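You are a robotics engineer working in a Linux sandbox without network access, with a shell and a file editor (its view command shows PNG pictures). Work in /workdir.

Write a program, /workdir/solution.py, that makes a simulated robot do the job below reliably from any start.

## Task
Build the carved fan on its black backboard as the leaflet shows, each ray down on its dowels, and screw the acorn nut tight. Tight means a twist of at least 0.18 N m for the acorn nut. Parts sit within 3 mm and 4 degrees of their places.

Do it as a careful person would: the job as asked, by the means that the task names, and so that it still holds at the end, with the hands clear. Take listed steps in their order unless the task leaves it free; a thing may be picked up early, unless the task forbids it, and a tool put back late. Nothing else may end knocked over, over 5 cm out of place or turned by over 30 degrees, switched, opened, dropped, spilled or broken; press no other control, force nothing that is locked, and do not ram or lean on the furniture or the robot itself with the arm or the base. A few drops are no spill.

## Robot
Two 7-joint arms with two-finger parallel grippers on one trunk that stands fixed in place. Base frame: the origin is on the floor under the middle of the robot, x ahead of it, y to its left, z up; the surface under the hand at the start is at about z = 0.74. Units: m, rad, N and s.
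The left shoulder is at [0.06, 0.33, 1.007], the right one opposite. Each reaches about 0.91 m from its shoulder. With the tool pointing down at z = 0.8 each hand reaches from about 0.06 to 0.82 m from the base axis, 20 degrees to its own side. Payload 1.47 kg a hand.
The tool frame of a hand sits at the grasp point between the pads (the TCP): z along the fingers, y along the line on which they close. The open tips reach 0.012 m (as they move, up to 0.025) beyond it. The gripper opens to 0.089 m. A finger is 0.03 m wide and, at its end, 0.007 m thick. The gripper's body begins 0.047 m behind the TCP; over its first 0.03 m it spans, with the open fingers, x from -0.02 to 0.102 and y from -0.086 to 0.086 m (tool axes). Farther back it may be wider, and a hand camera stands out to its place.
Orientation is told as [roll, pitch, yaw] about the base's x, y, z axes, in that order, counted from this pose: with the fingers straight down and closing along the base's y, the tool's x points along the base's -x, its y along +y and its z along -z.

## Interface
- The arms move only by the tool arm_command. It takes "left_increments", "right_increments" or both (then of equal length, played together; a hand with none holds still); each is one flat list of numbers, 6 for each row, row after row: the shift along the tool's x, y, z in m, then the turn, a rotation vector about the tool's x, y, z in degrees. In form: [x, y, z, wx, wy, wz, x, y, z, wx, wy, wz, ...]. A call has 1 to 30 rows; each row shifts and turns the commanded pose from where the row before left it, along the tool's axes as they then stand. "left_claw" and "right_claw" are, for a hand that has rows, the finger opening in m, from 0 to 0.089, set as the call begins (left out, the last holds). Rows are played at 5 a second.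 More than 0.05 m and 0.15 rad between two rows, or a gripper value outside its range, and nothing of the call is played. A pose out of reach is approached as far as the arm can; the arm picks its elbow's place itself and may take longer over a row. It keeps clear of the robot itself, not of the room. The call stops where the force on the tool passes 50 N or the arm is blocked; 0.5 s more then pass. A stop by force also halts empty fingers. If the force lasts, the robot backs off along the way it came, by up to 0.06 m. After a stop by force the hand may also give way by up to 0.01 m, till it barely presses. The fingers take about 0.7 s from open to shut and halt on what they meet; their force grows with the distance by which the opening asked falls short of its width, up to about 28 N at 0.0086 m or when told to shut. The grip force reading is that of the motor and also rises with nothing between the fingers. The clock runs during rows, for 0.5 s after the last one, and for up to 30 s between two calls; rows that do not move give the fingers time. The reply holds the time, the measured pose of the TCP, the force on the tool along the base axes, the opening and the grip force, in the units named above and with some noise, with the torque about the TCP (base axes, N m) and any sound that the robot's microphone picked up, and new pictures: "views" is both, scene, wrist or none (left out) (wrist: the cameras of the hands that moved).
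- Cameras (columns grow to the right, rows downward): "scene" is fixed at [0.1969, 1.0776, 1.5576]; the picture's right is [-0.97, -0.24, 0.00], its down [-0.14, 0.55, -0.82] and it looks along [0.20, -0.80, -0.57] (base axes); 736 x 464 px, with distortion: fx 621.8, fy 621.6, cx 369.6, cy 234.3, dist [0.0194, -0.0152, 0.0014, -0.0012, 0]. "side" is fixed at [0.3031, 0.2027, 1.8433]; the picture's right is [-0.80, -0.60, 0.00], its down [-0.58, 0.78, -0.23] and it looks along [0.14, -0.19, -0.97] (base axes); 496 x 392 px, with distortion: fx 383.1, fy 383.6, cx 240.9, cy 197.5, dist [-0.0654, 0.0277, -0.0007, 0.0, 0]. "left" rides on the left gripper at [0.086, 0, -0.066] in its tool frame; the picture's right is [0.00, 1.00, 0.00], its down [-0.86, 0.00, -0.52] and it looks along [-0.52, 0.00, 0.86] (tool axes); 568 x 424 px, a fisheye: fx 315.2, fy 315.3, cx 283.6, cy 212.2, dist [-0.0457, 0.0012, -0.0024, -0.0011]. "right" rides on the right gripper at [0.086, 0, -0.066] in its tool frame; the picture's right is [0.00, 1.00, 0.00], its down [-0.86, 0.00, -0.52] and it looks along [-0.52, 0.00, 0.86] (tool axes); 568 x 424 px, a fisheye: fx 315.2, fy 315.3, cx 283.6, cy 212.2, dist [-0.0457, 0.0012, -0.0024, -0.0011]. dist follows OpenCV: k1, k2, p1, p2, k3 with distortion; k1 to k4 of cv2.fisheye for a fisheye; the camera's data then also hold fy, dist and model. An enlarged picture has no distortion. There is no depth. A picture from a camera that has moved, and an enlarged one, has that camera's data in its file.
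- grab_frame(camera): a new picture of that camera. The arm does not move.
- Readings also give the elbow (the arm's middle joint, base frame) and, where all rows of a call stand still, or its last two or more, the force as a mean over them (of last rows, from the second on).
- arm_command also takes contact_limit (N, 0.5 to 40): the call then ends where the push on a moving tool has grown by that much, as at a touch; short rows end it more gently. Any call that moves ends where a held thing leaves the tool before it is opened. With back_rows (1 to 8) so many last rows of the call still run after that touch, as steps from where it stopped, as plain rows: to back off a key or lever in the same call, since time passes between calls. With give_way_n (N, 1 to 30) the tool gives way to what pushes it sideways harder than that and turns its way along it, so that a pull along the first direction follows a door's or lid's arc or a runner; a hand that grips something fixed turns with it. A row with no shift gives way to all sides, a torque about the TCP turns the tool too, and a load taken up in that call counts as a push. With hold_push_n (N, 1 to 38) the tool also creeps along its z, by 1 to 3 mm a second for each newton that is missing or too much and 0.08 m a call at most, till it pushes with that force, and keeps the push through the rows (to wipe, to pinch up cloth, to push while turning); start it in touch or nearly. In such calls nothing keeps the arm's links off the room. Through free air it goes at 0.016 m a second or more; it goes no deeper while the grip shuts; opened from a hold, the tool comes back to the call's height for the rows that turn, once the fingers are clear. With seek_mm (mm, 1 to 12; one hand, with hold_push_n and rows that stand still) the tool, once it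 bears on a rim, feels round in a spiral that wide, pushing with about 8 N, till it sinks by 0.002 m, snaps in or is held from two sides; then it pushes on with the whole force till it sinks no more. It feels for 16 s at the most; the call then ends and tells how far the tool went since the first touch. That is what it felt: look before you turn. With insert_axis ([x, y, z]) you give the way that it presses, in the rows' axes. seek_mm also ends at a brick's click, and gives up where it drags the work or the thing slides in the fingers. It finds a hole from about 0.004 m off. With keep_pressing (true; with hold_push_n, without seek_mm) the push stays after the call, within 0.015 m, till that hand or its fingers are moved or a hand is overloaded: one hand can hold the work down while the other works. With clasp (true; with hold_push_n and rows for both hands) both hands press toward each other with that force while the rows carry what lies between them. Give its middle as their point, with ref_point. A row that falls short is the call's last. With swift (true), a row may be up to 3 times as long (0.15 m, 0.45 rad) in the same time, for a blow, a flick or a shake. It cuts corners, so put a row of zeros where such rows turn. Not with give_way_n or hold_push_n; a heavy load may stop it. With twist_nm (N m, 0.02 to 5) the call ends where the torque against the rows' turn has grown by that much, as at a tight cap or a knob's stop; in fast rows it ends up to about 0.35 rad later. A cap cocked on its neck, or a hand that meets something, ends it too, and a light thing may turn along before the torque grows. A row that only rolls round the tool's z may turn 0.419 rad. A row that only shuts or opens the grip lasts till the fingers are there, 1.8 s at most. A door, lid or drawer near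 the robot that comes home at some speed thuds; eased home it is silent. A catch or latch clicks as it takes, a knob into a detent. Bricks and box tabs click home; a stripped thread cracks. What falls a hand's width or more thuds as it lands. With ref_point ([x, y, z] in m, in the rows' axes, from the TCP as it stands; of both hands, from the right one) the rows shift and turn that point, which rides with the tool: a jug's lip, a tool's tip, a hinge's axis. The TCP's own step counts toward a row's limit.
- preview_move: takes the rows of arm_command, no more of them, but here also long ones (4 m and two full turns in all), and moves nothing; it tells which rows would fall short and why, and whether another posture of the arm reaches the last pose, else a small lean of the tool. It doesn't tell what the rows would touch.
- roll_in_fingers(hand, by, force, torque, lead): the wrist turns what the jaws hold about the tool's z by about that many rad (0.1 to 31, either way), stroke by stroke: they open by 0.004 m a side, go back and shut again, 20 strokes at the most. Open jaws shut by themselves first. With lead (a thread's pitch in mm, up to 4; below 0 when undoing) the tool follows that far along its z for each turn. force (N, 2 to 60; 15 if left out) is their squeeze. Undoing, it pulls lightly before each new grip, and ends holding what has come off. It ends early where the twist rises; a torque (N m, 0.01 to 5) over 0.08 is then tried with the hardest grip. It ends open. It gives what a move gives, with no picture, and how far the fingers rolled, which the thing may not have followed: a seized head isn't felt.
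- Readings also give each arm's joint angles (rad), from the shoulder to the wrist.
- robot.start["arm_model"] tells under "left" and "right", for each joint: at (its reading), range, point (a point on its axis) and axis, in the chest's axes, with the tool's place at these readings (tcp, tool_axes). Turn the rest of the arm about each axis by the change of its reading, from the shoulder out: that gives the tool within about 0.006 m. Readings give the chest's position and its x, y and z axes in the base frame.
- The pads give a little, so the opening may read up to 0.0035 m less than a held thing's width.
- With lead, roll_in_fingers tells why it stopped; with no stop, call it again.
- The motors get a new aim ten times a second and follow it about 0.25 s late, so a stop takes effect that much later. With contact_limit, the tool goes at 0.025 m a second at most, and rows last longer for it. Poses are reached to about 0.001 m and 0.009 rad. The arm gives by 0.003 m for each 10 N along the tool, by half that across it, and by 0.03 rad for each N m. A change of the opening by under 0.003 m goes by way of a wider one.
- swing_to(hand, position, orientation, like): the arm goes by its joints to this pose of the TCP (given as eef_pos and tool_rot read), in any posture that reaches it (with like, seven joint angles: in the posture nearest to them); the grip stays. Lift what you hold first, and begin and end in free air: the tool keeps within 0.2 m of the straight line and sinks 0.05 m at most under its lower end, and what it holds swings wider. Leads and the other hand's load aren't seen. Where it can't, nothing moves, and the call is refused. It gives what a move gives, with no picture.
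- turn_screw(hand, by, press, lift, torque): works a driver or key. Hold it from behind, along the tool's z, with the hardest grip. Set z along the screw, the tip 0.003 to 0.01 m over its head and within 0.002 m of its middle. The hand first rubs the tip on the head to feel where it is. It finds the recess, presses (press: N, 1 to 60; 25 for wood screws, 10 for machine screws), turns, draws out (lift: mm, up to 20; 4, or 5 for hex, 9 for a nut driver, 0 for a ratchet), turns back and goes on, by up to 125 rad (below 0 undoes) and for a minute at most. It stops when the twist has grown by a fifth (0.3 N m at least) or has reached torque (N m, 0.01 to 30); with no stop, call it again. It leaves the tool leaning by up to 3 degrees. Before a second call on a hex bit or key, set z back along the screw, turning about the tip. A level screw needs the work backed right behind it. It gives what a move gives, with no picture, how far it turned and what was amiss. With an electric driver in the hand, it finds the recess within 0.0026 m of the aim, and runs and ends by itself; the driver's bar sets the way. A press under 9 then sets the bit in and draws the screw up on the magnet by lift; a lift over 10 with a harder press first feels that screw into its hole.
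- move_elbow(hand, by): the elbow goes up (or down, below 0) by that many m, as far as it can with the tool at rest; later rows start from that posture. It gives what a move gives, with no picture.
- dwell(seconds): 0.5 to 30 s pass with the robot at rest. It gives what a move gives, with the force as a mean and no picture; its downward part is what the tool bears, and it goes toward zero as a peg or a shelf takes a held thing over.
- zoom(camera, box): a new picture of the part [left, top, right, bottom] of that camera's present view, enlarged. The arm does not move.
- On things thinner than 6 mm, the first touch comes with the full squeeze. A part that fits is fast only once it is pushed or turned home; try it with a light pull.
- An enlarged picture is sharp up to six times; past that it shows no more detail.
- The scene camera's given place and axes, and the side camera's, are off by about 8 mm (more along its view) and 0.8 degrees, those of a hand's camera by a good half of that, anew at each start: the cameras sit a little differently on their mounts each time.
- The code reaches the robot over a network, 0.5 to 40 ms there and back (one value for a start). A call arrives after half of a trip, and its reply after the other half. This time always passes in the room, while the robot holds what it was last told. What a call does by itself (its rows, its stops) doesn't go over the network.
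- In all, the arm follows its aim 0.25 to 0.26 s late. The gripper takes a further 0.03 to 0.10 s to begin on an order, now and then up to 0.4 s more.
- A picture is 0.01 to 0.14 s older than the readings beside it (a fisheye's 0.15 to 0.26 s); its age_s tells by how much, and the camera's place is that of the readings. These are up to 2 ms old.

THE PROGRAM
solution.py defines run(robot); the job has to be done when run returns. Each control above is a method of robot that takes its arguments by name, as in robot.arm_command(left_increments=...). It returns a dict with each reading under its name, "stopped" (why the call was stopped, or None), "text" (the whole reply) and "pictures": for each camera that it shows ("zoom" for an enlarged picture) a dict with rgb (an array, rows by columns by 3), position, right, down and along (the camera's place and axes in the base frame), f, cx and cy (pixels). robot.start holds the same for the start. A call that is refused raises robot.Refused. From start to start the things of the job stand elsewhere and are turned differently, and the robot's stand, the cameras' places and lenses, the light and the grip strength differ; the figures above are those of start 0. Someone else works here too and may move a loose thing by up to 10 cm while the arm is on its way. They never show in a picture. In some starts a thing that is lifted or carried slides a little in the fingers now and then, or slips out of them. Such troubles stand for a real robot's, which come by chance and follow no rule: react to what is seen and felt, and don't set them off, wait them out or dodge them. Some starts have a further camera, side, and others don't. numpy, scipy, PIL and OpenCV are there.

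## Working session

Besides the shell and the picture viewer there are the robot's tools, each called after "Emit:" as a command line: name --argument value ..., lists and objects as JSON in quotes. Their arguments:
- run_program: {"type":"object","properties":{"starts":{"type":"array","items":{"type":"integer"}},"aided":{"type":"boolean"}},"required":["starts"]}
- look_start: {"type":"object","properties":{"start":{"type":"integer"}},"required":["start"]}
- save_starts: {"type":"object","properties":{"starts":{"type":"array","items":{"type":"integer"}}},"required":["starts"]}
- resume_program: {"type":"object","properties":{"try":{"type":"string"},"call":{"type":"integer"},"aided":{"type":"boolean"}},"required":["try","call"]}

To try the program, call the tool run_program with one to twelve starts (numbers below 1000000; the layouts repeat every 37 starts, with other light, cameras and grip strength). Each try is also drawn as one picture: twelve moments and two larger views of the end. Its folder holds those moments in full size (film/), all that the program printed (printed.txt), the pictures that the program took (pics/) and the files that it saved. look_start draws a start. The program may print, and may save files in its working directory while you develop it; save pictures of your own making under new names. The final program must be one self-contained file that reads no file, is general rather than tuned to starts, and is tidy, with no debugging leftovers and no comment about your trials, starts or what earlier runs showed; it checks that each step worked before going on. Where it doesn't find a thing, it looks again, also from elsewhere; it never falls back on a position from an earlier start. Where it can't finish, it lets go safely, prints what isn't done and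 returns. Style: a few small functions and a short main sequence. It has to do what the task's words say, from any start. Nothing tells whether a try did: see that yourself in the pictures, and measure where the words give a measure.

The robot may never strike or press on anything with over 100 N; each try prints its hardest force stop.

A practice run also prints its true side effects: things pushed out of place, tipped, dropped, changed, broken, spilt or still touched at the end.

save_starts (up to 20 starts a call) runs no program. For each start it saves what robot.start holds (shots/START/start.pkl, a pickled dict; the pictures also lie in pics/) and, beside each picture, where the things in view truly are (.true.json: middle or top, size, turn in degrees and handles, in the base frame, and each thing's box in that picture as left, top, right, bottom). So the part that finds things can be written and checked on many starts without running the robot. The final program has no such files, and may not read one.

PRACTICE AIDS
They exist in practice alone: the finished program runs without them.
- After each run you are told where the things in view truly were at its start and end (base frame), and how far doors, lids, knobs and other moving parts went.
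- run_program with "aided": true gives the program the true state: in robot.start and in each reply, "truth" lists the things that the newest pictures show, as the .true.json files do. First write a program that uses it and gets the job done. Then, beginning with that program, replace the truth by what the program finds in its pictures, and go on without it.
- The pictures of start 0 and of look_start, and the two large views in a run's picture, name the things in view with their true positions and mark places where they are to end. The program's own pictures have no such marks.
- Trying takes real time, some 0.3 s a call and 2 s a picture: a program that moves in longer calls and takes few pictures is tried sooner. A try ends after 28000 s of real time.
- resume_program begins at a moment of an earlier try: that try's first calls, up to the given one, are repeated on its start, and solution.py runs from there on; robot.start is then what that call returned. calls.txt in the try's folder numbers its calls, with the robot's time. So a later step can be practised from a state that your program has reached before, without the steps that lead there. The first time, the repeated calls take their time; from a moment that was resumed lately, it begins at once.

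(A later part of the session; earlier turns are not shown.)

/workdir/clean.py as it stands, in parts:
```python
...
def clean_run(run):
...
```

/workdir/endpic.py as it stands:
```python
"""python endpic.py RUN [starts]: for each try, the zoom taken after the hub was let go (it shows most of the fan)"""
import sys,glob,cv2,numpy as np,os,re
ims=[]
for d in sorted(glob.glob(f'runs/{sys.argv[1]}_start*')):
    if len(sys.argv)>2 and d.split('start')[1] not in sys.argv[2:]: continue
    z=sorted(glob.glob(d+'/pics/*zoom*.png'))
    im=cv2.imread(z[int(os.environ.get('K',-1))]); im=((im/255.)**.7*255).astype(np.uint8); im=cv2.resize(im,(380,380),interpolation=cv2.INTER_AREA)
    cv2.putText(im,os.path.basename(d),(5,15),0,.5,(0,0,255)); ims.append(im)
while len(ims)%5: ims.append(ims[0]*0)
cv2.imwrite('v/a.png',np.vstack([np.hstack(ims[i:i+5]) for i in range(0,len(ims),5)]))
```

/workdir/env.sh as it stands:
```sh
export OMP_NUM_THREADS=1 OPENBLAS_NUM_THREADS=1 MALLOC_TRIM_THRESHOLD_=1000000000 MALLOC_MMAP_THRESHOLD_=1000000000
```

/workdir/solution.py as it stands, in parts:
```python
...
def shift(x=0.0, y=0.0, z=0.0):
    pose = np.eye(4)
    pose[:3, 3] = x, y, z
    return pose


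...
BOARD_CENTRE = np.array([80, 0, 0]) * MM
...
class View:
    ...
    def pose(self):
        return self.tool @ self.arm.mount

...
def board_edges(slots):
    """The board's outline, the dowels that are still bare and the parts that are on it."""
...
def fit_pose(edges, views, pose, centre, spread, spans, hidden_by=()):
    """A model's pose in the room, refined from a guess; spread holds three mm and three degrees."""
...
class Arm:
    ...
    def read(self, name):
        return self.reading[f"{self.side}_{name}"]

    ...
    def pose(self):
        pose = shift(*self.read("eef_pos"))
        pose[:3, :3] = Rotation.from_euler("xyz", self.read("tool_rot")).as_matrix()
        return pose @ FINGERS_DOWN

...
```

Emit:
run_program --starts '[2003,2006,2007,2010,2012,2015,2017,2018,2019,2030,2032,2034]'

```text
start 2003: the program ran to its end; ended at 891 s after 318 calls; force stops 0; side effects: none; picture: runs/029_start2003/film.png
truly, at the start (base frame, m): half-round backboard middle [0.66, -0.02, 0.774], turned -90.0 degrees; shortest walnut ray middle [0.683, 0.178, 0.756], turned 0.0 degrees; short walnut ray middle [0.69, 0.301, 0.756], turned 0.0 degrees; long walnut ray middle [0.537, 0.239, 0.756], turned 0.0 degrees; longest walnut ray middle [0.543, 0.361, 0.756], turned 0.0 degrees; long walnut ray middle [0.537, 0.3, 0.756], turned 0.0 degrees; short walnut ray middle [0.53, 0.178, 0.756], turned 0.0 degrees; shortest walnut ray middle [0.683, 0.239, 0.756], turned 0.0 degrees; short lime ray middle [0.683, -0.319, 0.756], turned -95.0 degrees; middle cherry ray middle [0.521, -0.217, 0.756], turned 0.0 degrees; long lime ray middle [0.505, -0.36, 0.756], turned -10.0 degrees; long lime ray middle [0.558, -0.533, 0.747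], turned -26.0 degrees; middle cherry ray middle [0.521, -0.279, 0.756], turned 0.0 degrees; short lime ray middle [0.654, -0.217, 0.756], turned 0.0 degrees; half-round hub middle [0.771, -0.274, 0.75], turned -74.0 degrees; acorn nut middle [0.677, -0.477, 0.756], turned -27.0 degrees
truly, at the end (base frame, m): half-round backboard middle [0.659, -0.02, 0.774], turned -90.0 degrees; shortest walnut ray middle [0.586, -0.111, 0.767], turned -78.0 degrees; short walnut ray middle [0.629, 0.059, 0.767], turned 52.0 degrees; long walnut ray middle [0.663, 0.027, 0.767], turned 26.0 degrees; longest walnut ray middle [0.681, -0.02, 0.767], turned 0.0 degrees; long walnut ray middle [0.663, -0.066, 0.767], turned -26.0 degrees; short walnut ray middle [0.629, -0.099, 0.767], turned -52.0 degrees; shortest walnut ray middle [0.587, 0.071, 0.767], turned 78.0 degrees; short lime ray middle [0.604, -0.098, 0.781], turned -64.0 degrees; middle cherry ray middle [0.64, 0.039, 0.781], turned 39.0 degrees; long lime ray middle [0.665, -0.042, 0.781], turned -13.0 degrees; long lime ray middle [0.665, 0.003, 0.781], turned 14.0 degrees; middle cherry ray middle [0.639, -0.079, 0.781], turned -39.0 degrees; short lime ray middle [0.604, 0.058, 0.781], turned 65.0 degrees; half-round hub middle [0.589, -0.02, 0.794], turned -90.0 degrees; acorn nut middle [0.587, -0.02, 0.817], turned 159.0 degrees

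start 2006: the program ran to its end; ended at 956 s after 345 calls; force stops 0; side effects: none; picture: runs/029_start2006/film.png
truly, at the start (base frame, m): half-round backboard middle [0.61, -0.02, 0.774], turned -90.0 degrees; shortest walnut ray middle [0.633, 0.177, 0.756], turned 0.0 degrees; short walnut ray middle [0.64, 0.299, 0.756], turned 0.0 degrees; long walnut ray middle [0.487, 0.238, 0.756], turned 0.0 degrees; longest walnut ray middle [0.494, 0.36, 0.756], turned 0.0 degrees; long walnut ray middle [0.487, 0.299, 0.756], turned 0.0 degrees; short walnut ray middle [0.444, 0.136, 0.754], turned 95.0 degrees; shortest walnut ray middle [0.633, 0.238, 0.756], turned 0.0 degrees; short lime ray middle [0.643, -0.29, 0.756], turned 13.0 degrees; middle cherry ray middle [0.429, -0.032, 0.747], turned 122.0 degrees; long lime ray middle [0.478, -0.403, 0.756], turned 0.0 degrees; long lime ray middle [0.478, -0.341, 0.756], turned 0.0 degrees; middle cherry ray middle [0.471, -0.279, 0.756], turned 0.0 degrees; short lime ray middle [0.604, -0.217, 0.756], turned 0.0 degrees; half-round hub middle [0.555, -0.527, 0.746], turned -40.0 degrees; acorn nut middle [0.629, -0.372, 0.765], turned 89.0 degrees
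truly, at the end (base frame, m): half-round backboard middle [0.608, -0.02, 0.774], turned -90.0 degrees; shortest walnut ray middle [0.537, -0.112, 0.767], turned -78.0 degrees; short walnut ray middle [0.577, 0.057, 0.767], turned 52.0 degrees; long walnut ray middle [0.612, 0.026, 0.767], turned 26.0 degrees; longest walnut ray middle [0.63, -0.021, 0.767], turned 0.0 degrees; long walnut ray middle [0.613, -0.068, 0.767], turned -25.0 degrees; short walnut ray middle [0.579, -0.1, 0.767], turned -51.0 degrees; shortest walnut ray middle [0.535, 0.07, 0.767], turned 79.0 degrees; short lime ray middle [0.552, 0.056, 0.781], turned 65.0 degrees; middle cherry ray middle [0.589, -0.08, 0.781], turned -39.0 degrees; long lime ray middle [0.614, 0.002, 0.781], turned 14.0 degrees; long lime ray middle [0.613, -0.043, 0.781], turned -13.0 degrees; middle cherry ray middle [0.588, 0.037, 0.781], turned 39.0 degrees; short lime ray middle [0.553, -0.099, 0.781], turned -64.0 degrees; half-round hub middle [0.538, -0.022, 0.794], turned -90.0 degrees; acorn nut middle [0.536, -0.021, 0.817], turned -89.0 degrees
The middle cherry ray slipped out of the fingers.

start 2007: the program ran to its end; ended at 1055 s after 368 calls; force stops 0; side effects: none; picture: runs/029_start2007/film.png
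truly, at the start (base frame, m): half-round backboard middle [0.71, -0.07, 0.774], turned -90.0 degrees; shortest walnut ray middle [0.733, 0.127, 0.756], turned 0.0 degrees; short walnut ray middle [0.758, 0.283, 0.756], turned -83.0 degrees; long walnut ray middle [0.49, 0.149, 0.747], turned -84.0 degrees; longest walnut ray middle [0.576, 0.296, 0.756], turned 3.0 degrees; long walnut ray middle [0.587, 0.249, 0.756], turned 0.0 degrees; short walnut ray middle [0.552, 0.059, 0.752], turned 98.0 degrees; shortest walnut ray middle [0.733, 0.188, 0.756], turned 0.0 degrees; short lime ray middle [0.696, -0.337, 0.756], turned 1.0 degrees; middle cherry ray middle [0.563, -0.276, 0.756], turned 1.0 degrees; long lime ray middle [0.57, -0.494, 0.756], turned 132.0 degrees; long lime ray middle [0.571, -0.4, 0.756], turned 1.0 degrees; middle cherry ray middle [0.563, -0.338, 0.756], turned 1.0 degrees; short lime ray middle [0.535, -0.099, 0.747], turned -54.0 degrees; half-round hub middle [0.749, -0.425, 0.755], turned 7.0 degrees; acorn nut middle [0.832, -0.326, 0.756], turned 51.0 degrees
truly, at the end (base frame, m): half-round backboard middle [0.709, -0.069, 0.774], turned -90.0 degrees; shortest walnut ray middle [0.636, -0.16, 0.767], turned -78.0 degrees; short walnut ray middle [0.679, 0.009, 0.767], turned 52.0 degrees; long walnut ray middle [0.713, -0.023, 0.767], turned 26.0 degrees; longest walnut ray middle [0.732, -0.07, 0.767], turned 0.0 degrees; long walnut ray middle [0.713, -0.116, 0.767], turned -26.0 degrees; short walnut ray middle [0.678, -0.148, 0.767], turned -52.0 degrees; shortest walnut ray middle [0.637, 0.022, 0.767], turned 78.0 degrees; short lime ray middle [0.653, -0.146, 0.781], turned -65.0 degrees; middle cherry ray middle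 [0.688, -0.128, 0.781], turned -39.0 degrees; long lime ray middle [0.714, -0.091, 0.781], turned -13.0 degrees; long lime ray middle [0.715, -0.047, 0.781], turned 13.0 degrees; middle cherry ray middle [0.689, -0.01, 0.781], turned 40.0 degrees; short lime ray middle [0.654, 0.009, 0.781], turned 64.0 degrees; half-round hub middle [0.639, -0.068, 0.794], turned -90.0 degrees; acorn nut middle [0.637, -0.069, 0.817], turned 55.0 degrees

start 2010: the program ran to its end; ended at 1132 s after 400 calls; force stops 0; side effects: none; picture: runs/029_start2010/film.png
truly, at the start (base frame, m): half-round backboard middle [0.71, -0.07, 0.774], turned -90.0 degrees; shortest walnut ray middle [0.79, 0.176, 0.756], turned 9.0 degrees; short walnut ray middle [0.752, 0.274, 0.756], turned -175.0 degrees; long walnut ray middle [0.587, 0.188, 0.756], turned 0.0 degrees; longest walnut ray middle [0.594, 0.31, 0.756], turned 0.0 degrees; long walnut ray middle [0.587, 0.249, 0.756], turned 0.0 degrees; short walnut ray middle [0.58, 0.127, 0.756], turned 0.0 degrees; shortest walnut ray middle [0.533, -0.078, 0.747], turned 127.0 degrees; short lime ray middle [0.828, -0.3, 0.752], turned -14.0 degrees; middle cherry ray middle [0.529, -0.206, 0.753], turned -86.0 degrees; long lime ray middle [0.586, -0.422, 0.756], turned 165.0 degrees; long lime ray middle [0.65, -0.572, 0.747], turned 179.0 degrees; middle cherry ray middle [0.571, -0.329, 0.756], turned 0.0 degrees; short lime ray middle [0.704, -0.267, 0.756], turned 0.0 degrees; half-round hub middle [0.743, -0.489, 0.753], turned -171.0 degrees; acorn nut middle [0.826, -0.396, 0.756], turned -93.0 degrees
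truly, at the end (base frame, m): half-round backboard middle [0.709, -0.07, 0.774], turned -90.0 degrees; shortest walnut ray middle [0.637, 0.02, 0.767], turned 78.0 degrees; short walnut ray middle [0.68, -0.149, 0.767], turned -52.0 degrees; long walnut ray middle [0.714, -0.023, 0.767], turned 26.0 degrees; longest walnut ray middle [0.732, -0.07, 0.767], turned 1.0 degrees; long walnut ray middle [0.714, -0.117, 0.767], turned -26.0 degrees; short walnut ray middle [0.679, 0.009, 0.767], turned 52.0 degrees; shortest walnut ray middle [0.637, -0.161, 0.767], turned -78.0 degrees; short lime ray middle [0.654, 0.007, 0.781], turned 65.0 degrees; middle cherry ray middle [0.69, -0.129, 0.781], turned -39.0 degrees; long lime ray middle [0.715, -0.092, 0.781], turned -13.0 degrees; long lime ray middle [0.715, -0.047, 0.781], turned 13.0 degrees; middle cherry ray middle [0.689, -0.012, 0.781], turned 39.0 degrees; short lime ray middle [0.654, -0.148, 0.781], turned -65.0 degrees; half-round hub middle [0.64, -0.071, 0.794], turned -90.0 degrees; acorn nut middle [0.637, -0.07, 0.817], turned -144.0 degrees
The acorn nut slipped out of the fingers.

start 2012: the program ran to its end; ended at 937 s after 340 calls; force stops 0; side effects: none; picture: runs/029_start2012/film.png
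truly, at the start (base frame, m): half-round backboard middle [0.709, 0.08, 0.774], turned -90.0 degrees; shortest walnut ray middle [0.733, 0.277, 0.756], turned 0.0 degrees; short walnut ray middle [0.847, 0.421, 0.753], turned 177.0 degrees; long walnut ray middle [0.578, 0.325, 0.756], turned 179.0 degrees; longest walnut ray middle [0.594, 0.46, 0.756], turned 0.0 degrees; long walnut ray middle [0.587, 0.399, 0.756], turned 0.0 degrees; short walnut ray middle [0.58, 0.277, 0.756], turned 0.0 degrees; shortest walnut ray middle [0.75, 0.333, 0.756], turned -3.0 degrees; short lime ray middle [0.835, -0.165, 0.747], turned -51.0 degrees; middle cherry ray middle [0.571, -0.117, 0.756], turned 0.0 degrees; long lime ray middle [0.617, -0.35, 0.754], turned -77.0 degrees; long lime ray middle [0.578, -0.241, 0.756], turned 0.0 degrees; middle cherry ray middle [0.512, -0.35, 0.754], turned -108.0 degrees; short lime ray middle [0.704, -0.117, 0.756], turned 0.0 degrees; half-round hub middle [0.714, -0.225, 0.755], turned 166.0 degrees; acorn nut middle [0.538, -0.167, 0.765], turned 24.0 degrees
truly, at the end (base frame, m): half-round backboard middle [0.708, 0.08, 0.774], turned -90.0 degrees; shortest walnut ray middle [0.636, 0.171, 0.767], turned 78.0 degrees; short walnut ray middle [0.678, 0.001, 0.767], turned -51.0 degrees; long walnut ray middle [0.713, 0.127, 0.767], turned 26.0 degrees; longest walnut ray middle [0.731, 0.08, 0.767], turned 1.0 degrees; long walnut ray middle [0.713, 0.033, 0.767], turned -26.0 degrees; short walnut ray middle [0.679, 0.159, 0.767], turned 52.0 degrees; shortest walnut ray middle [0.637, -0.011, 0.767], turned -78.0 degrees; short lime ray middle [0.653, 0.158, 0.781], turned 66.0 degrees; middle cherry ray middle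 [0.689, 0.021, 0.781], turned -39.0 degrees; long lime ray middle [0.714, 0.103, 0.781], turned 13.0 degrees; long lime ray middle [0.714, 0.058, 0.781], turned -13.0 degrees; middle cherry ray middle [0.689, 0.139, 0.781], turned 39.0 degrees; short lime ray middle [0.653, 0.002, 0.781], turned -64.0 degrees; half-round hub middle [0.639, 0.079, 0.794], turned -90.0 degrees; acorn nut middle [0.637, 0.08, 0.817], turned 133.0 degrees

start 2015: the program ran to its end; ended at 1294 s after 441 calls; force stops 0; side effects: none; picture: runs/029_start2015/film.png
truly, at the start (base frame, m): half-round backboard middle [0.709, 0.08, 0.774], turned -90.0 degrees; shortest walnut ray middle [0.733, 0.277, 0.756], turned 0.0 degrees; short walnut ray middle [0.818, 0.401, 0.756], turned 174.0 degrees; long walnut ray middle [0.587, 0.338, 0.756], turned 0.0 degrees; longest walnut ray middle [0.594, 0.46, 0.756], turned 0.0 degrees; long walnut ray middle [0.587, 0.399, 0.756], turned 0.0 degrees; short walnut ray middle [0.58, 0.277, 0.756], turned 0.0 degrees; shortest walnut ray middle [0.526, 0.174, 0.747], turned -145.0 degrees; short lime ray middle [0.66, -0.396, 0.747], turned -164.0 degrees; middle cherry ray middle [0.524, -0.107, 0.756], turned 100.0 degrees; long lime ray middle [0.507, -0.34, 0.755], turned 69.0 degrees; long lime ray middle [0.629, -0.279, 0.756], turned 78.0 degrees; middle cherry ray middle [0.672, -0.176, 0.756], turned -178.0 degrees; short lime ray middle [0.796, -0.122, 0.754], turned -175.0 degrees; half-round hub middle [0.806, -0.268, 0.753], turned 9.0 degrees; acorn nut middle [0.708, -0.301, 0.765], turned 71.0 degrees
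truly, at the end (base frame, m): half-round backboard middle [0.767, 0.079, 0.774], turned -90.0 degrees; shortest walnut ray middle [0.696, -0.012, 0.767], turned -78.0 degrees; short walnut ray middle [0.738, 0.0, 0.767], turned -52.0 degrees; long walnut ray middle [0.773, 0.033, 0.767], turned -25.0 degrees; longest walnut ray middle [0.79, 0.079, 0.767], turned 0.0 degrees; long walnut ray middle [0.771, 0.126, 0.767], turned 26.0 degrees; short walnut ray middle [0.737, 0.158, 0.767], turned 52.0 degrees; shortest walnut ray middle [0.694, 0.17, 0.767], turned 78.0 degrees; short lime ray middle [0.713, 0.002, 0.781], turned -64.0 degrees; middle cherry ray middle [0.748, 0.138, 0.781], turned 40.0 degrees; long lime ray middle [0.774, 0.102, 0.781], turned 13.0 degrees; long lime ray middle [0.774, 0.057, 0.781], turned -13.0 degrees; middle cherry ray middle [0.749, 0.021, 0.781], turned -38.0 degrees; short lime ray middle [0.712, 0.157, 0.781], turned 66.0 degrees; half-round hub middle [0.698, 0.079, 0.794], turned -90.0 degrees; acorn nut middle [0.696, 0.079, 0.817], turned -43.0 degrees

start 2017: the program ran to its end; ended at 885 s after 330 calls; force stops 0; side effects: none; picture: runs/029_start2017/film.png
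truly, at the start (base frame, m): half-round backboard middle [0.609, 0.08, 0.774], turned -90.0 degrees; shortest walnut ray middle [0.684, 0.28, 0.756], turned -175.0 degrees; short walnut ray middle [0.695, 0.452, 0.756], turned -154.0 degrees; long walnut ray middle [0.487, 0.338, 0.756], turned 0.0 degrees; longest walnut ray middle [0.494, 0.46, 0.756], turned 0.0 degrees; long walnut ray middle [0.487, 0.399, 0.756], turned 0.0 degrees; short walnut ray middle [0.48, 0.277, 0.756], turned 0.0 degrees; shortest walnut ray middle [0.421, 0.179, 0.747], turned 85.0 degrees; short lime ray middle [0.639, -0.194, 0.756], turned 4.0 degrees; middle cherry ray middle [0.383, -0.08, 0.747], turned 78.0 degrees; long lime ray middle [0.5, -0.369, 0.752], turned -40.0 degrees; long lime ray middle [0.503, -0.26, 0.756], turned 22.0 degrees; middle cherry ray middle [0.465, -0.184, 0.756], turned -1.0 degrees; short lime ray middle [0.6, -0.125, 0.756], turned -1.0 degrees; half-round hub middle [0.722, -0.28, 0.751], turned 5.0 degrees; acorn nut middle [0.755, -0.142, 0.756], turned -45.0 degrees
truly, at the end (base frame, m): half-round backboard middle [0.608, 0.08, 0.774], turned -90.0 degrees; shortest walnut ray middle [0.537, 0.171, 0.767], turned 78.0 degrees; short walnut ray middle [0.578, 0.159, 0.767], turned 53.0 degrees; long walnut ray middle [0.613, 0.033, 0.767], turned -26.0 degrees; longest walnut ray middle [0.63, 0.08, 0.767], turned 0.0 degrees; long walnut ray middle [0.613, 0.127, 0.767], turned 26.0 degrees; short walnut ray middle [0.579, 0.001, 0.767], turned -53.0 degrees; shortest walnut ray middle [0.536, -0.01, 0.767], turned -79.0 degrees; short lime ray middle [0.553, 0.003, 0.781], turned -66.0 degrees; middle cherry ray middle [0.589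, 0.022, 0.781], turned -39.0 degrees; long lime ray middle [0.615, 0.103, 0.781], turned 13.0 degrees; long lime ray middle [0.614, 0.058, 0.781], turned -13.0 degrees; middle cherry ray middle [0.59, 0.139, 0.781], turned 39.0 degrees; short lime ray middle [0.554, 0.158, 0.781], turned 65.0 degrees; half-round hub middle [0.539, 0.081, 0.794], turned -90.0 degrees; acorn nut middle [0.537, 0.08, 0.817], turned 108.0 degrees

start 2018: the program ran to its end; ended at 966 s after 352 calls; force stops 0; side effects: none; picture: runs/029_start2018/film.png
truly, at the start (base frame, m): half-round backboard middle [0.71, -0.02, 0.774], turned -90.0 degrees; shortest walnut ray middle [0.733, 0.177, 0.756], turned 0.0 degrees; short walnut ray middle [0.74, 0.299, 0.756], turned 0.0 degrees; long walnut ray middle [0.587, 0.238, 0.756], turned 0.0 degrees; longest walnut ray middle [0.569, 0.182, 0.756], turned 178.0 degrees; long walnut ray middle [0.587, 0.299, 0.756], turned 0.0 degrees; short walnut ray middle [0.543, 0.046, 0.747], turned -108.0 degrees; shortest walnut ray middle [0.733, 0.238, 0.756], turned 0.0 degrees; short lime ray middle [0.702, -0.283, 0.756], turned 2.0 degrees; middle cherry ray middle [0.567, -0.227, 0.756], turned 2.0 degrees; long lime ray middle [0.633, -0.436, 0.756], turned 6.0 degrees; long lime ray middle [0.579, -0.35, 0.756], turned 2.0 degrees; middle cherry ray middle [0.569, -0.288, 0.756], turned 2.0 degrees; short lime ray middle [0.7, -0.221, 0.756], turned 2.0 degrees; half-round hub middle [0.829, -0.287, 0.746], turned -66.0 degrees; acorn nut middle [0.551, -0.161, 0.756], turned -142.0 degrees
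truly, at the end (base frame, m): half-round backboard middle [0.708, -0.02, 0.774], turned -90.0 degrees; shortest walnut ray middle [0.636, -0.111, 0.767], turned -78.0 degrees; short walnut ray middle [0.678, 0.058, 0.767], turned 52.0 degrees; long walnut ray middle [0.713, -0.067, 0.767], turned -26.0 degrees; longest walnut ray middle [0.731, -0.02, 0.767], turned 1.0 degrees; long walnut ray middle [0.713, 0.027, 0.767], turned 26.0 degrees; short walnut ray middle [0.678, -0.099, 0.767], turned -51.0 degrees; shortest walnut ray middle [0.636, 0.07, 0.767], turned 78.0 degrees; short lime ray middle [0.653, -0.098, 0.781], turned -64.0 degrees; middle cherry ray middle [0.689, -0.079, 0.781], turned -38.0 degrees; long lime ray middle [0.714, -0.042, 0.781], turned -12.0 degrees; long lime ray middle [0.714, 0.003, 0.781], turned 13.0 degrees; middle cherry ray middle [0.689, 0.039, 0.781], turned 39.0 degrees; short lime ray middle [0.653, 0.058, 0.781], turned 65.0 degrees; half-round hub middle [0.639, -0.021, 0.794], turned -90.0 degrees; acorn nut middle [0.636, -0.02, 0.817], turned 14.0 degrees

start 2019: the program ran to its end; ended at 964 s after 328 calls; force stops 0; side effects: none; picture: runs/029_start2019/film.png
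truly, at the start (base frame, m): half-round backboard middle [0.659, 0.13, 0.774], turned -90.0 degrees; shortest walnut ray middle [0.683, 0.327, 0.756], turned 0.0 degrees; short walnut ray middle [0.793, 0.376, 0.747], turned -98.0 degrees; long walnut ray middle [0.537, 0.388, 0.756], turned 0.0 degrees; longest walnut ray middle [0.544, 0.51, 0.756], turned 0.0 degrees; long walnut ray middle [0.537, 0.449, 0.756], turned 0.0 degrees; short walnut ray middle [0.53, 0.327, 0.756], turned 0.0 degrees; shortest walnut ray middle [0.683, 0.388, 0.756], turned 0.0 degrees; short lime ray middle [0.654, -0.129, 0.756], turned 0.0 degrees; middle cherry ray middle [0.477, 0.129, 0.747], turned 97.0 degrees; long lime ray middle [0.504, -0.322, 0.752], turned 75.0 degrees; long lime ray middle [0.528, -0.191, 0.756], turned 0.0 degrees; middle cherry ray middle [0.525, -0.091, 0.756], turned 142.0 degrees; short lime ray middle [0.654, -0.067, 0.756], turned 0.0 degrees; half-round hub middle [0.71, -0.227, 0.755], turned -96.0 degrees; acorn nut middle [0.638, -0.249, 0.765], turned -17.0 degrees
truly, at the end (base frame, m): half-round backboard middle [0.658, 0.13, 0.774], turned -90.0 degrees; shortest walnut ray middle [0.586, 0.22, 0.767], turned 78.0 degrees; short walnut ray middle [0.628, 0.208, 0.767], turned 52.0 degrees; long walnut ray middle [0.663, 0.177, 0.767], turned 26.0 degrees; longest walnut ray middle [0.68, 0.13, 0.767], turned 0.0 degrees; long walnut ray middle [0.662, 0.083, 0.767], turned -26.0 degrees; short walnut ray middle [0.628, 0.052, 0.767], turned -52.0 degrees; shortest walnut ray middle [0.586, 0.038, 0.767], turned -78.0 degrees; short lime ray middle [0.603, 0.052, 0.781], turned -66.0 degrees; middle cherry ray middle [0.638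, 0.071, 0.781], turned -39.0 degrees; long lime ray middle [0.664, 0.153, 0.781], turned 14.0 degrees; long lime ray middle [0.664, 0.108, 0.781], turned -13.0 degrees; middle cherry ray middle [0.639, 0.188, 0.781], turned 40.0 degrees; short lime ray middle [0.602, 0.207, 0.781], turned 65.0 degrees; half-round hub middle [0.588, 0.13, 0.794], turned -90.0 degrees; acorn nut middle [0.587, 0.13, 0.817], turned 154.0 degrees

start 2030: the program ran to its end; ended at 1073 s after 360 calls; force stops 0; side effects: none; picture: runs/029_start2030/film.png
truly, at the start (base frame, m): half-round backboard middle [0.709, 0.13, 0.774], turned -90.0 degrees; shortest walnut ray middle [0.733, 0.327, 0.756], turned 0.0 degrees; short walnut ray middle [0.77, 0.445, 0.756], turned -173.0 degrees; long walnut ray middle [0.587, 0.388, 0.756], turned 0.0 degrees; longest walnut ray middle [0.594, 0.51, 0.756], turned 0.0 degrees; long walnut ray middle [0.563, 0.453, 0.756], turned 170.0 degrees; short walnut ray middle [0.58, 0.327, 0.756], turned 0.0 degrees; shortest walnut ray middle [0.812, 0.521, 0.756], turned 170.0 degrees; short lime ray middle [0.641, -0.123, 0.756], turned 94.0 degrees; middle cherry ray middle [0.53, 0.162, 0.747], turned -73.0 degrees; long lime ray middle [0.621, -0.37, 0.747], turned -165.0 degrees; long lime ray middle [0.739, -0.32, 0.753], turned 88.0 degrees; middle cherry ray middle [0.517, -0.204, 0.756], turned 80.0 degrees; short lime ray middle [0.519, -0.028, 0.754], turned -92.0 degrees; half-round hub middle [0.831, -0.195, 0.751], turned -147.0 degrees; acorn nut middle [0.578, -0.2, 0.765], turned -45.0 degrees
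truly, at the end (base frame, m): half-round backboard middle [0.709, 0.13, 0.774], turned -90.0 degrees; shortest walnut ray middle [0.636, 0.04, 0.767], turned -78.0 degrees; short walnut ray middle [0.678, 0.209, 0.767], turned 52.0 degrees; long walnut ray middle [0.713, 0.084, 0.767], turned -26.0 degrees; longest walnut ray middle [0.731, 0.13, 0.767], turned 0.0 degrees; long walnut ray middle [0.713, 0.177, 0.767], turned 26.0 degrees; short walnut ray middle [0.679, 0.052, 0.767], turned -52.0 degrees; shortest walnut ray middle [0.637, 0.222, 0.767], turned 78.0 degrees; short lime ray middle [0.654, 0.208, 0.781], turned 64.0 degrees; middle cherry ray middle [0.69, 0.189, 0.781], turned 39.0 degrees; long lime ray middle [0.715, 0.153, 0.781], turned 13.0 degrees; long lime ray middle [0.715, 0.108, 0.781], turned -13.0 degrees; middle cherry ray middle [0.69, 0.072, 0.781], turned -39.0 degrees; short lime ray middle [0.653, 0.053, 0.781], turned -66.0 degrees; half-round hub middle [0.639, 0.13, 0.794], turned -90.0 degrees; acorn nut middle [0.637, 0.131, 0.817], turned 9.0 degrees

start 2032: the program ran to its end; ended at 858 s after 312 calls; force stops 0; side effects: none; picture: runs/029_start2032/film.png
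truly, at the start (base frame, m): half-round backboard middle [0.61, -0.02, 0.774], turned -90.0 degrees; shortest walnut ray middle [0.633, 0.177, 0.756], turned 0.0 degrees; short walnut ray middle [0.64, 0.299, 0.756], turned 0.0 degrees; long walnut ray middle [0.487, 0.238, 0.756], turned 0.0 degrees; longest walnut ray middle [0.49, 0.346, 0.756], turned 0.0 degrees; long walnut ray middle [0.487, 0.299, 0.756], turned 0.0 degrees; short walnut ray middle [0.749, 0.127, 0.747], turned 90.0 degrees; shortest walnut ray middle [0.633, 0.238, 0.756], turned 0.0 degrees; short lime ray middle [0.61, -0.294, 0.756], turned 1.0 degrees; middle cherry ray middle [0.476, -0.234, 0.756], turned 1.0 degrees; long lime ray middle [0.554, -0.474, 0.753], turned -42.0 degrees; long lime ray middle [0.428, -0.367, 0.756], turned 54.0 degrees; middle cherry ray middle [0.432, -0.051, 0.747], turned 77.0 degrees; short lime ray middle [0.609, -0.232, 0.756], turned 1.0 degrees; half-round hub middle [0.655, -0.387, 0.755], turned -89.0 degrees; acorn nut middle [0.708, -0.289, 0.76], turned 39.0 degrees
truly, at the end (base frame, m): half-round backboard middle [0.608, -0.02, 0.774], turned -90.0 degrees; shortest walnut ray middle [0.537, -0.112, 0.767], turned -78.0 degrees; short walnut ray middle [0.579, -0.099, 0.767], turned -52.0 degrees; long walnut ray middle [0.613, 0.027, 0.767], turned 26.0 degrees; longest walnut ray middle [0.631, -0.02, 0.767], turned 0.0 degrees; long walnut ray middle [0.614, -0.067, 0.767], turned -26.0 degrees; short walnut ray middle [0.579, 0.059, 0.767], turned 52.0 degrees; shortest walnut ray middle [0.536, 0.071, 0.767], turned 78.0 degrees; short lime ray middle [0.554, -0.098, 0.781], turned -65.0 degrees; middle cherry ray middle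 [0.589, 0.038, 0.781], turned 39.0 degrees; long lime ray middle [0.615, -0.043, 0.781], turned -13.0 degrees; long lime ray middle [0.615, 0.002, 0.781], turned 13.0 degrees; middle cherry ray middle [0.589, -0.079, 0.781], turned -39.0 degrees; short lime ray middle [0.553, 0.058, 0.781], turned 65.0 degrees; half-round hub middle [0.539, -0.02, 0.794], turned -90.0 degrees; acorn nut middle [0.537, -0.02, 0.817], turned -162.0 degrees

start 2034: the program ran to its end; ended at 940 s after 347 calls; force stops 0; side effects: none; picture: runs/029_start2034/film.png
truly, at the start (base frame, m): half-round backboard middle [0.61, -0.02, 0.774], turned -90.0 degrees; shortest walnut ray middle [0.633, 0.177, 0.756], turned 0.0 degrees; short walnut ray middle [0.64, 0.299, 0.756], turned 0.0 degrees; long walnut ray middle [0.731, 0.344, 0.755], turned -177.0 degrees; longest walnut ray middle [0.494, 0.36, 0.756], turned 0.0 degrees; long walnut ray middle [0.537, 0.246, 0.756], turned -173.0 degrees; short walnut ray middle [0.425, 0.132, 0.754], turned 70.0 degrees; shortest walnut ray middle [0.776, 0.214, 0.747], turned 97.0 degrees; short lime ray middle [0.569, -0.274, 0.756], turned -4.0 degrees; middle cherry ray middle [0.444, -0.235, 0.756], turned 10.0 degrees; long lime ray middle [0.524, -0.435, 0.754], turned 0.0 degrees; long lime ray middle [0.478, -0.341, 0.756], turned 0.0 degrees; middle cherry ray middle [0.429, -0.023, 0.747], turned 110.0 degrees; short lime ray middle [0.718, -0.27, 0.752], turned -180.0 degrees; half-round hub middle [0.648, -0.435, 0.755], turned 77.0 degrees; acorn nut middle [0.473, -0.498, 0.756], turned 20.0 degrees
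truly, at the end (base frame, m): half-round backboard middle [0.609, -0.019, 0.774], turned -90.0 degrees; shortest walnut ray middle [0.537, -0.11, 0.767], turned -78.0 degrees; short walnut ray middle [0.58, 0.06, 0.767], turned 52.0 degrees; long walnut ray middle [0.614, 0.027, 0.767], turned 26.0 degrees; longest walnut ray middle [0.631, -0.019, 0.767], turned 0.0 degrees; long walnut ray middle [0.613, -0.067, 0.767], turned -26.0 degrees; short walnut ray middle [0.578, -0.098, 0.767], turned -52.0 degrees; shortest walnut ray middle [0.537, 0.071, 0.767], turned 78.0 degrees; short lime ray middle [0.554, 0.058, 0.781], turned 65.0 degrees; middle cherry ray middle [0.589, 0.039, 0.781], turned 39.0 degrees; long lime ray middle [0.614, -0.042, 0.781], turned -14.0 degrees; long lime ray middle [0.614, 0.004, 0.781], turned 13.0 degrees; middle cherry ray middle [0.589, -0.078, 0.781], turned -39.0 degrees; short lime ray middle [0.553, -0.097, 0.781], turned -64.0 degrees; half-round hub middle [0.54, -0.019, 0.794], turned -90.0 degrees; acorn nut middle [0.537, -0.019, 0.817], turned -78.0 degrees
```

```bash
cd /workdir && . env.sh; cmp solution.py solution_029.py && cmp solution.py runs/029_start2003/solution.py && echo same; for d in runs/029_start*; do echo -n "$(basename $d | cut -c10-): rolls $(grep -c roll_in $d/calls.txt); "; done; echo; python faces.py 029 && cp v/a.png v/faces029.png && python endpic.py 029 && cp v/a.png v/nut029.png
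python - <<'E'
exec(open('clean.py').read())
b,view,files=clean_run('029_start2015'); print(b.board[:3,3]*1000)
for n in sorted(files):
    if not 36<n<130: continue
    v=view(n,b.arms[0 if 'left' in files[n] else 1])
    f=max((fit_pose(board_edges(b.slots),[v],shift(x,.08,b.board[2,3]),BOARD_CENTRE,(20,20,3,.5,.5,6),(20,12,8,5,3,3,2,1)) for x in (.618,.677)),key=lambda f:f.count)
    if f.count>100 and f.outline>.35: print(n,np.round(f.pose[:2,3]*1000),f.count,'tool',np.round(v.tool[:3,3]*1000))
E
```

```text
same
2003: rolls 4; 2006: rolls 4; 2007: rolls 4; 2010: rolls 4; 2012: rolls 4; 2015: rolls 4; 2017: rolls 4; 2018: rolls 4; 2019: rolls 4; 2030: rolls 4; 2032: rolls 4; 2034: rolls 4; 
left [7, 10, 12, 15, 17] [ 1.94 -2.73 -1.07  5.88 -1.05  5.44  1.01 -2.91 -1.1   0.05] 0.95
right [21, 24, 26, 29, 31] [ 4.38 -0.13  4.36 -0.43  4.49 -3.4  -1.38 -1.32  2.8   1.45] 0.39
[616.82  78.95 761.7 ]
38 [677.  79.] 479 tool [539. 102. 948.]
42 [675.  78.] 539 tool [702.  68. 881.]
45 [675.  78.] 579 tool [660. 121. 878.]
47 [674.  78.] 547 tool [661.  87. 854.]
51 [675.  78.] 561 tool [745. -23. 879.]
53 [676.  78.] 536 tool [721.  41. 882.]
61 [677.  72.] 107 tool [ 638. -371.  956.]
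64 [675.  79.] 485 tool [ 780. -151.  942.]
67 [675.  79.] 533 tool [ 616. -165.  955.]
71 [678.  79.] 531 tool [578.  98. 949.]
74 [677.  79.] 589 tool [568. 295. 948.]
77 [677.  80.] 592 tool [766. 315. 947.]
80 [677.  79.] 151 tool [544. 496. 948.]
85 [676.  75.] 316 tool [742. 521. 946.]
107 [671.  75.] 129 tool [714. 281. 887.]
122 [672.  83.] 131 tool [694.  -4. 860.]
```

View /workdir/v/faces029.png

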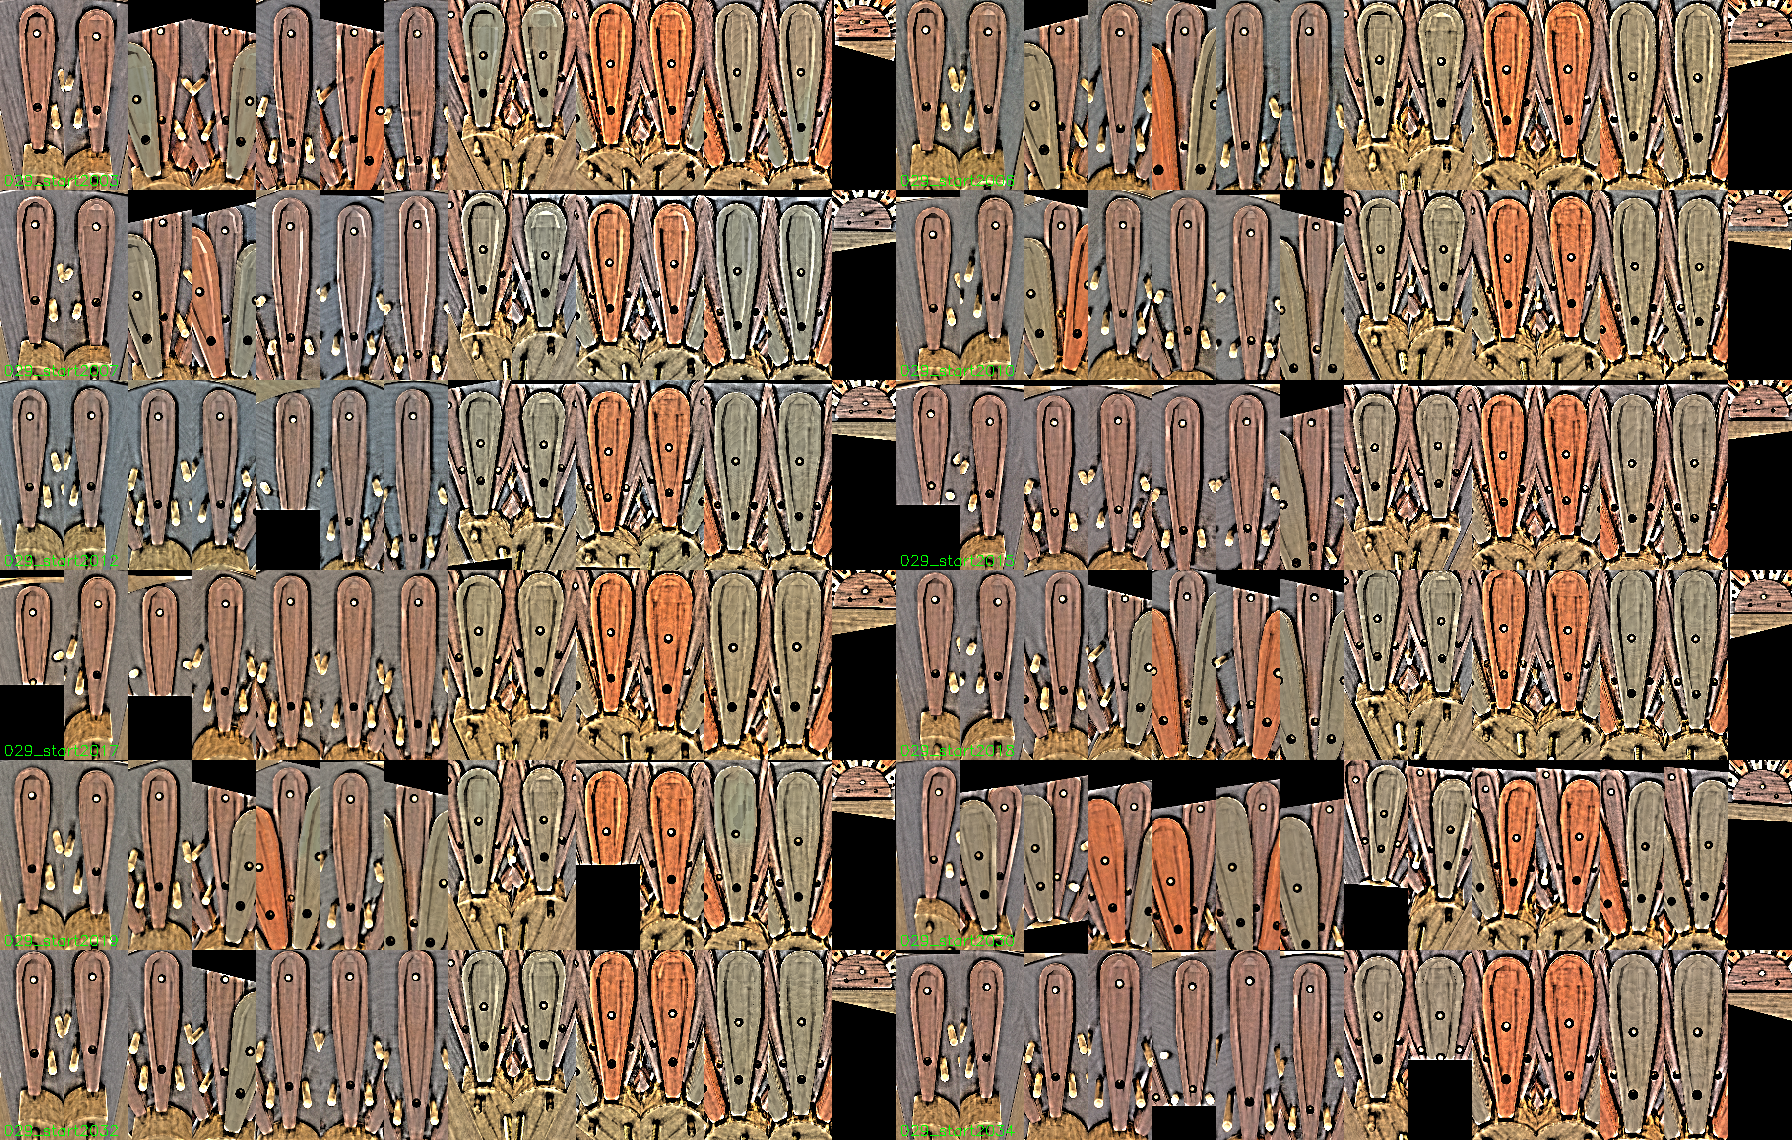

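View /workdir/v/nut029.png

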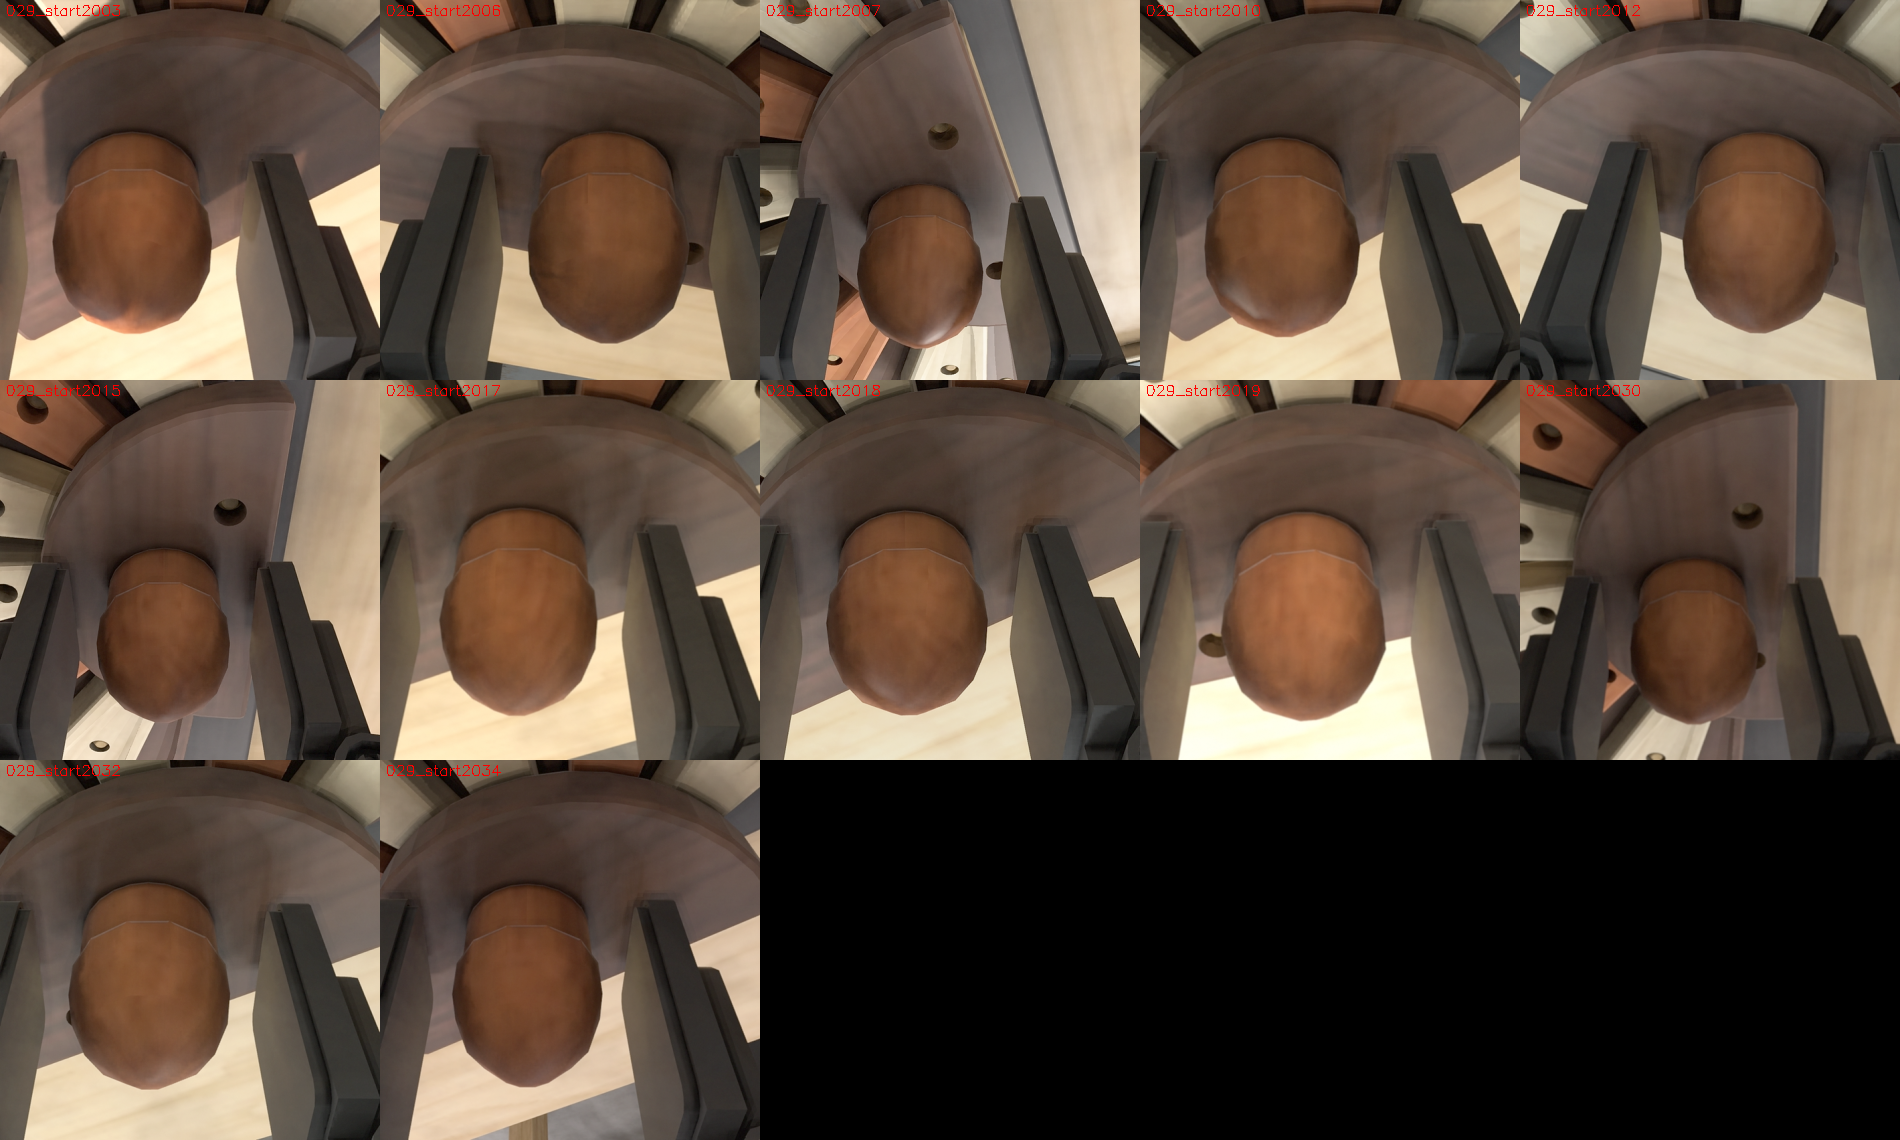

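```bash
cd /workdir && . env.sh && python - <<'E'
exec(open('clean.py').read())
b,view,files=clean_run('029_start2015')
for n in sorted(files):
    if not 5<n<40: continue
    v=view(n,b.arms[0])
    f=max((fit_pose(board_edges(b.slots),[v],shift(x,.08,.76),BOARD_CENTRE,(20,20,3,.5,.5,6),(20,12,8,5,3,3,2,1)) for x in (.618,.677)),key=lambda f:f.count)
    print(n,np.round(f.pose[:2,3]*1000),f.count,'tool',np.round(v.tool[:3,3]*1000))
E
cat runs/029_start2015/printed.txt | head -5; python -m py_compile solution.py && grep -n -E "^(import|from) " solution.py | tr '\n' ' '; grep -c -E "open\(|truth|pickle|#D" solution.py
```

```text
left [7, 10, 12, 15, 17] [ 1.94 -2.73 -1.07  5.88 -1.05  5.44  1.01 -2.91 -1.1   0.05] 0.95
right [21, 24, 26, 29, 31] [ 4.38 -0.13  4.36 -0.43  4.49 -3.4  -1.38 -1.32  2.8   1.45] 0.39
7 [618.  80.] 526 tool [658. 113. 883.]
10 [618.  80.] 570 tool [693. 173. 888.]
12 [618.  80.] 559 tool [686. 149. 875.]
15 [618.  80.] 555 tool [631.  17. 889.]
17 [618.  80.] 588 tool [644.  83. 882.]
21 [623.  78.] 534 tool [646.  67. 880.]
24 [618.  85.] 566 tool [601. 116. 877.]
26 [681.  79.] 431 tool [678.   2. 865.]
29 [678.  83.] 562 tool [690. -23. 877.]
31 [671.  83.] 565 tool [664.  37. 881.]
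35 [677.  79.] 550 tool [685. 113. 949.]
38 [677.  80.] 479 tool [539. 102. 948.]
7:import itertools 8:import time 9:from contextlib import suppress 10:from dataclasses import dataclass, replace 12:import cv2 13:import numpy as np 14:from scipy.optimize import linear_sum_assignment 15:from scipy.spatial.transform import Rotation 0
```

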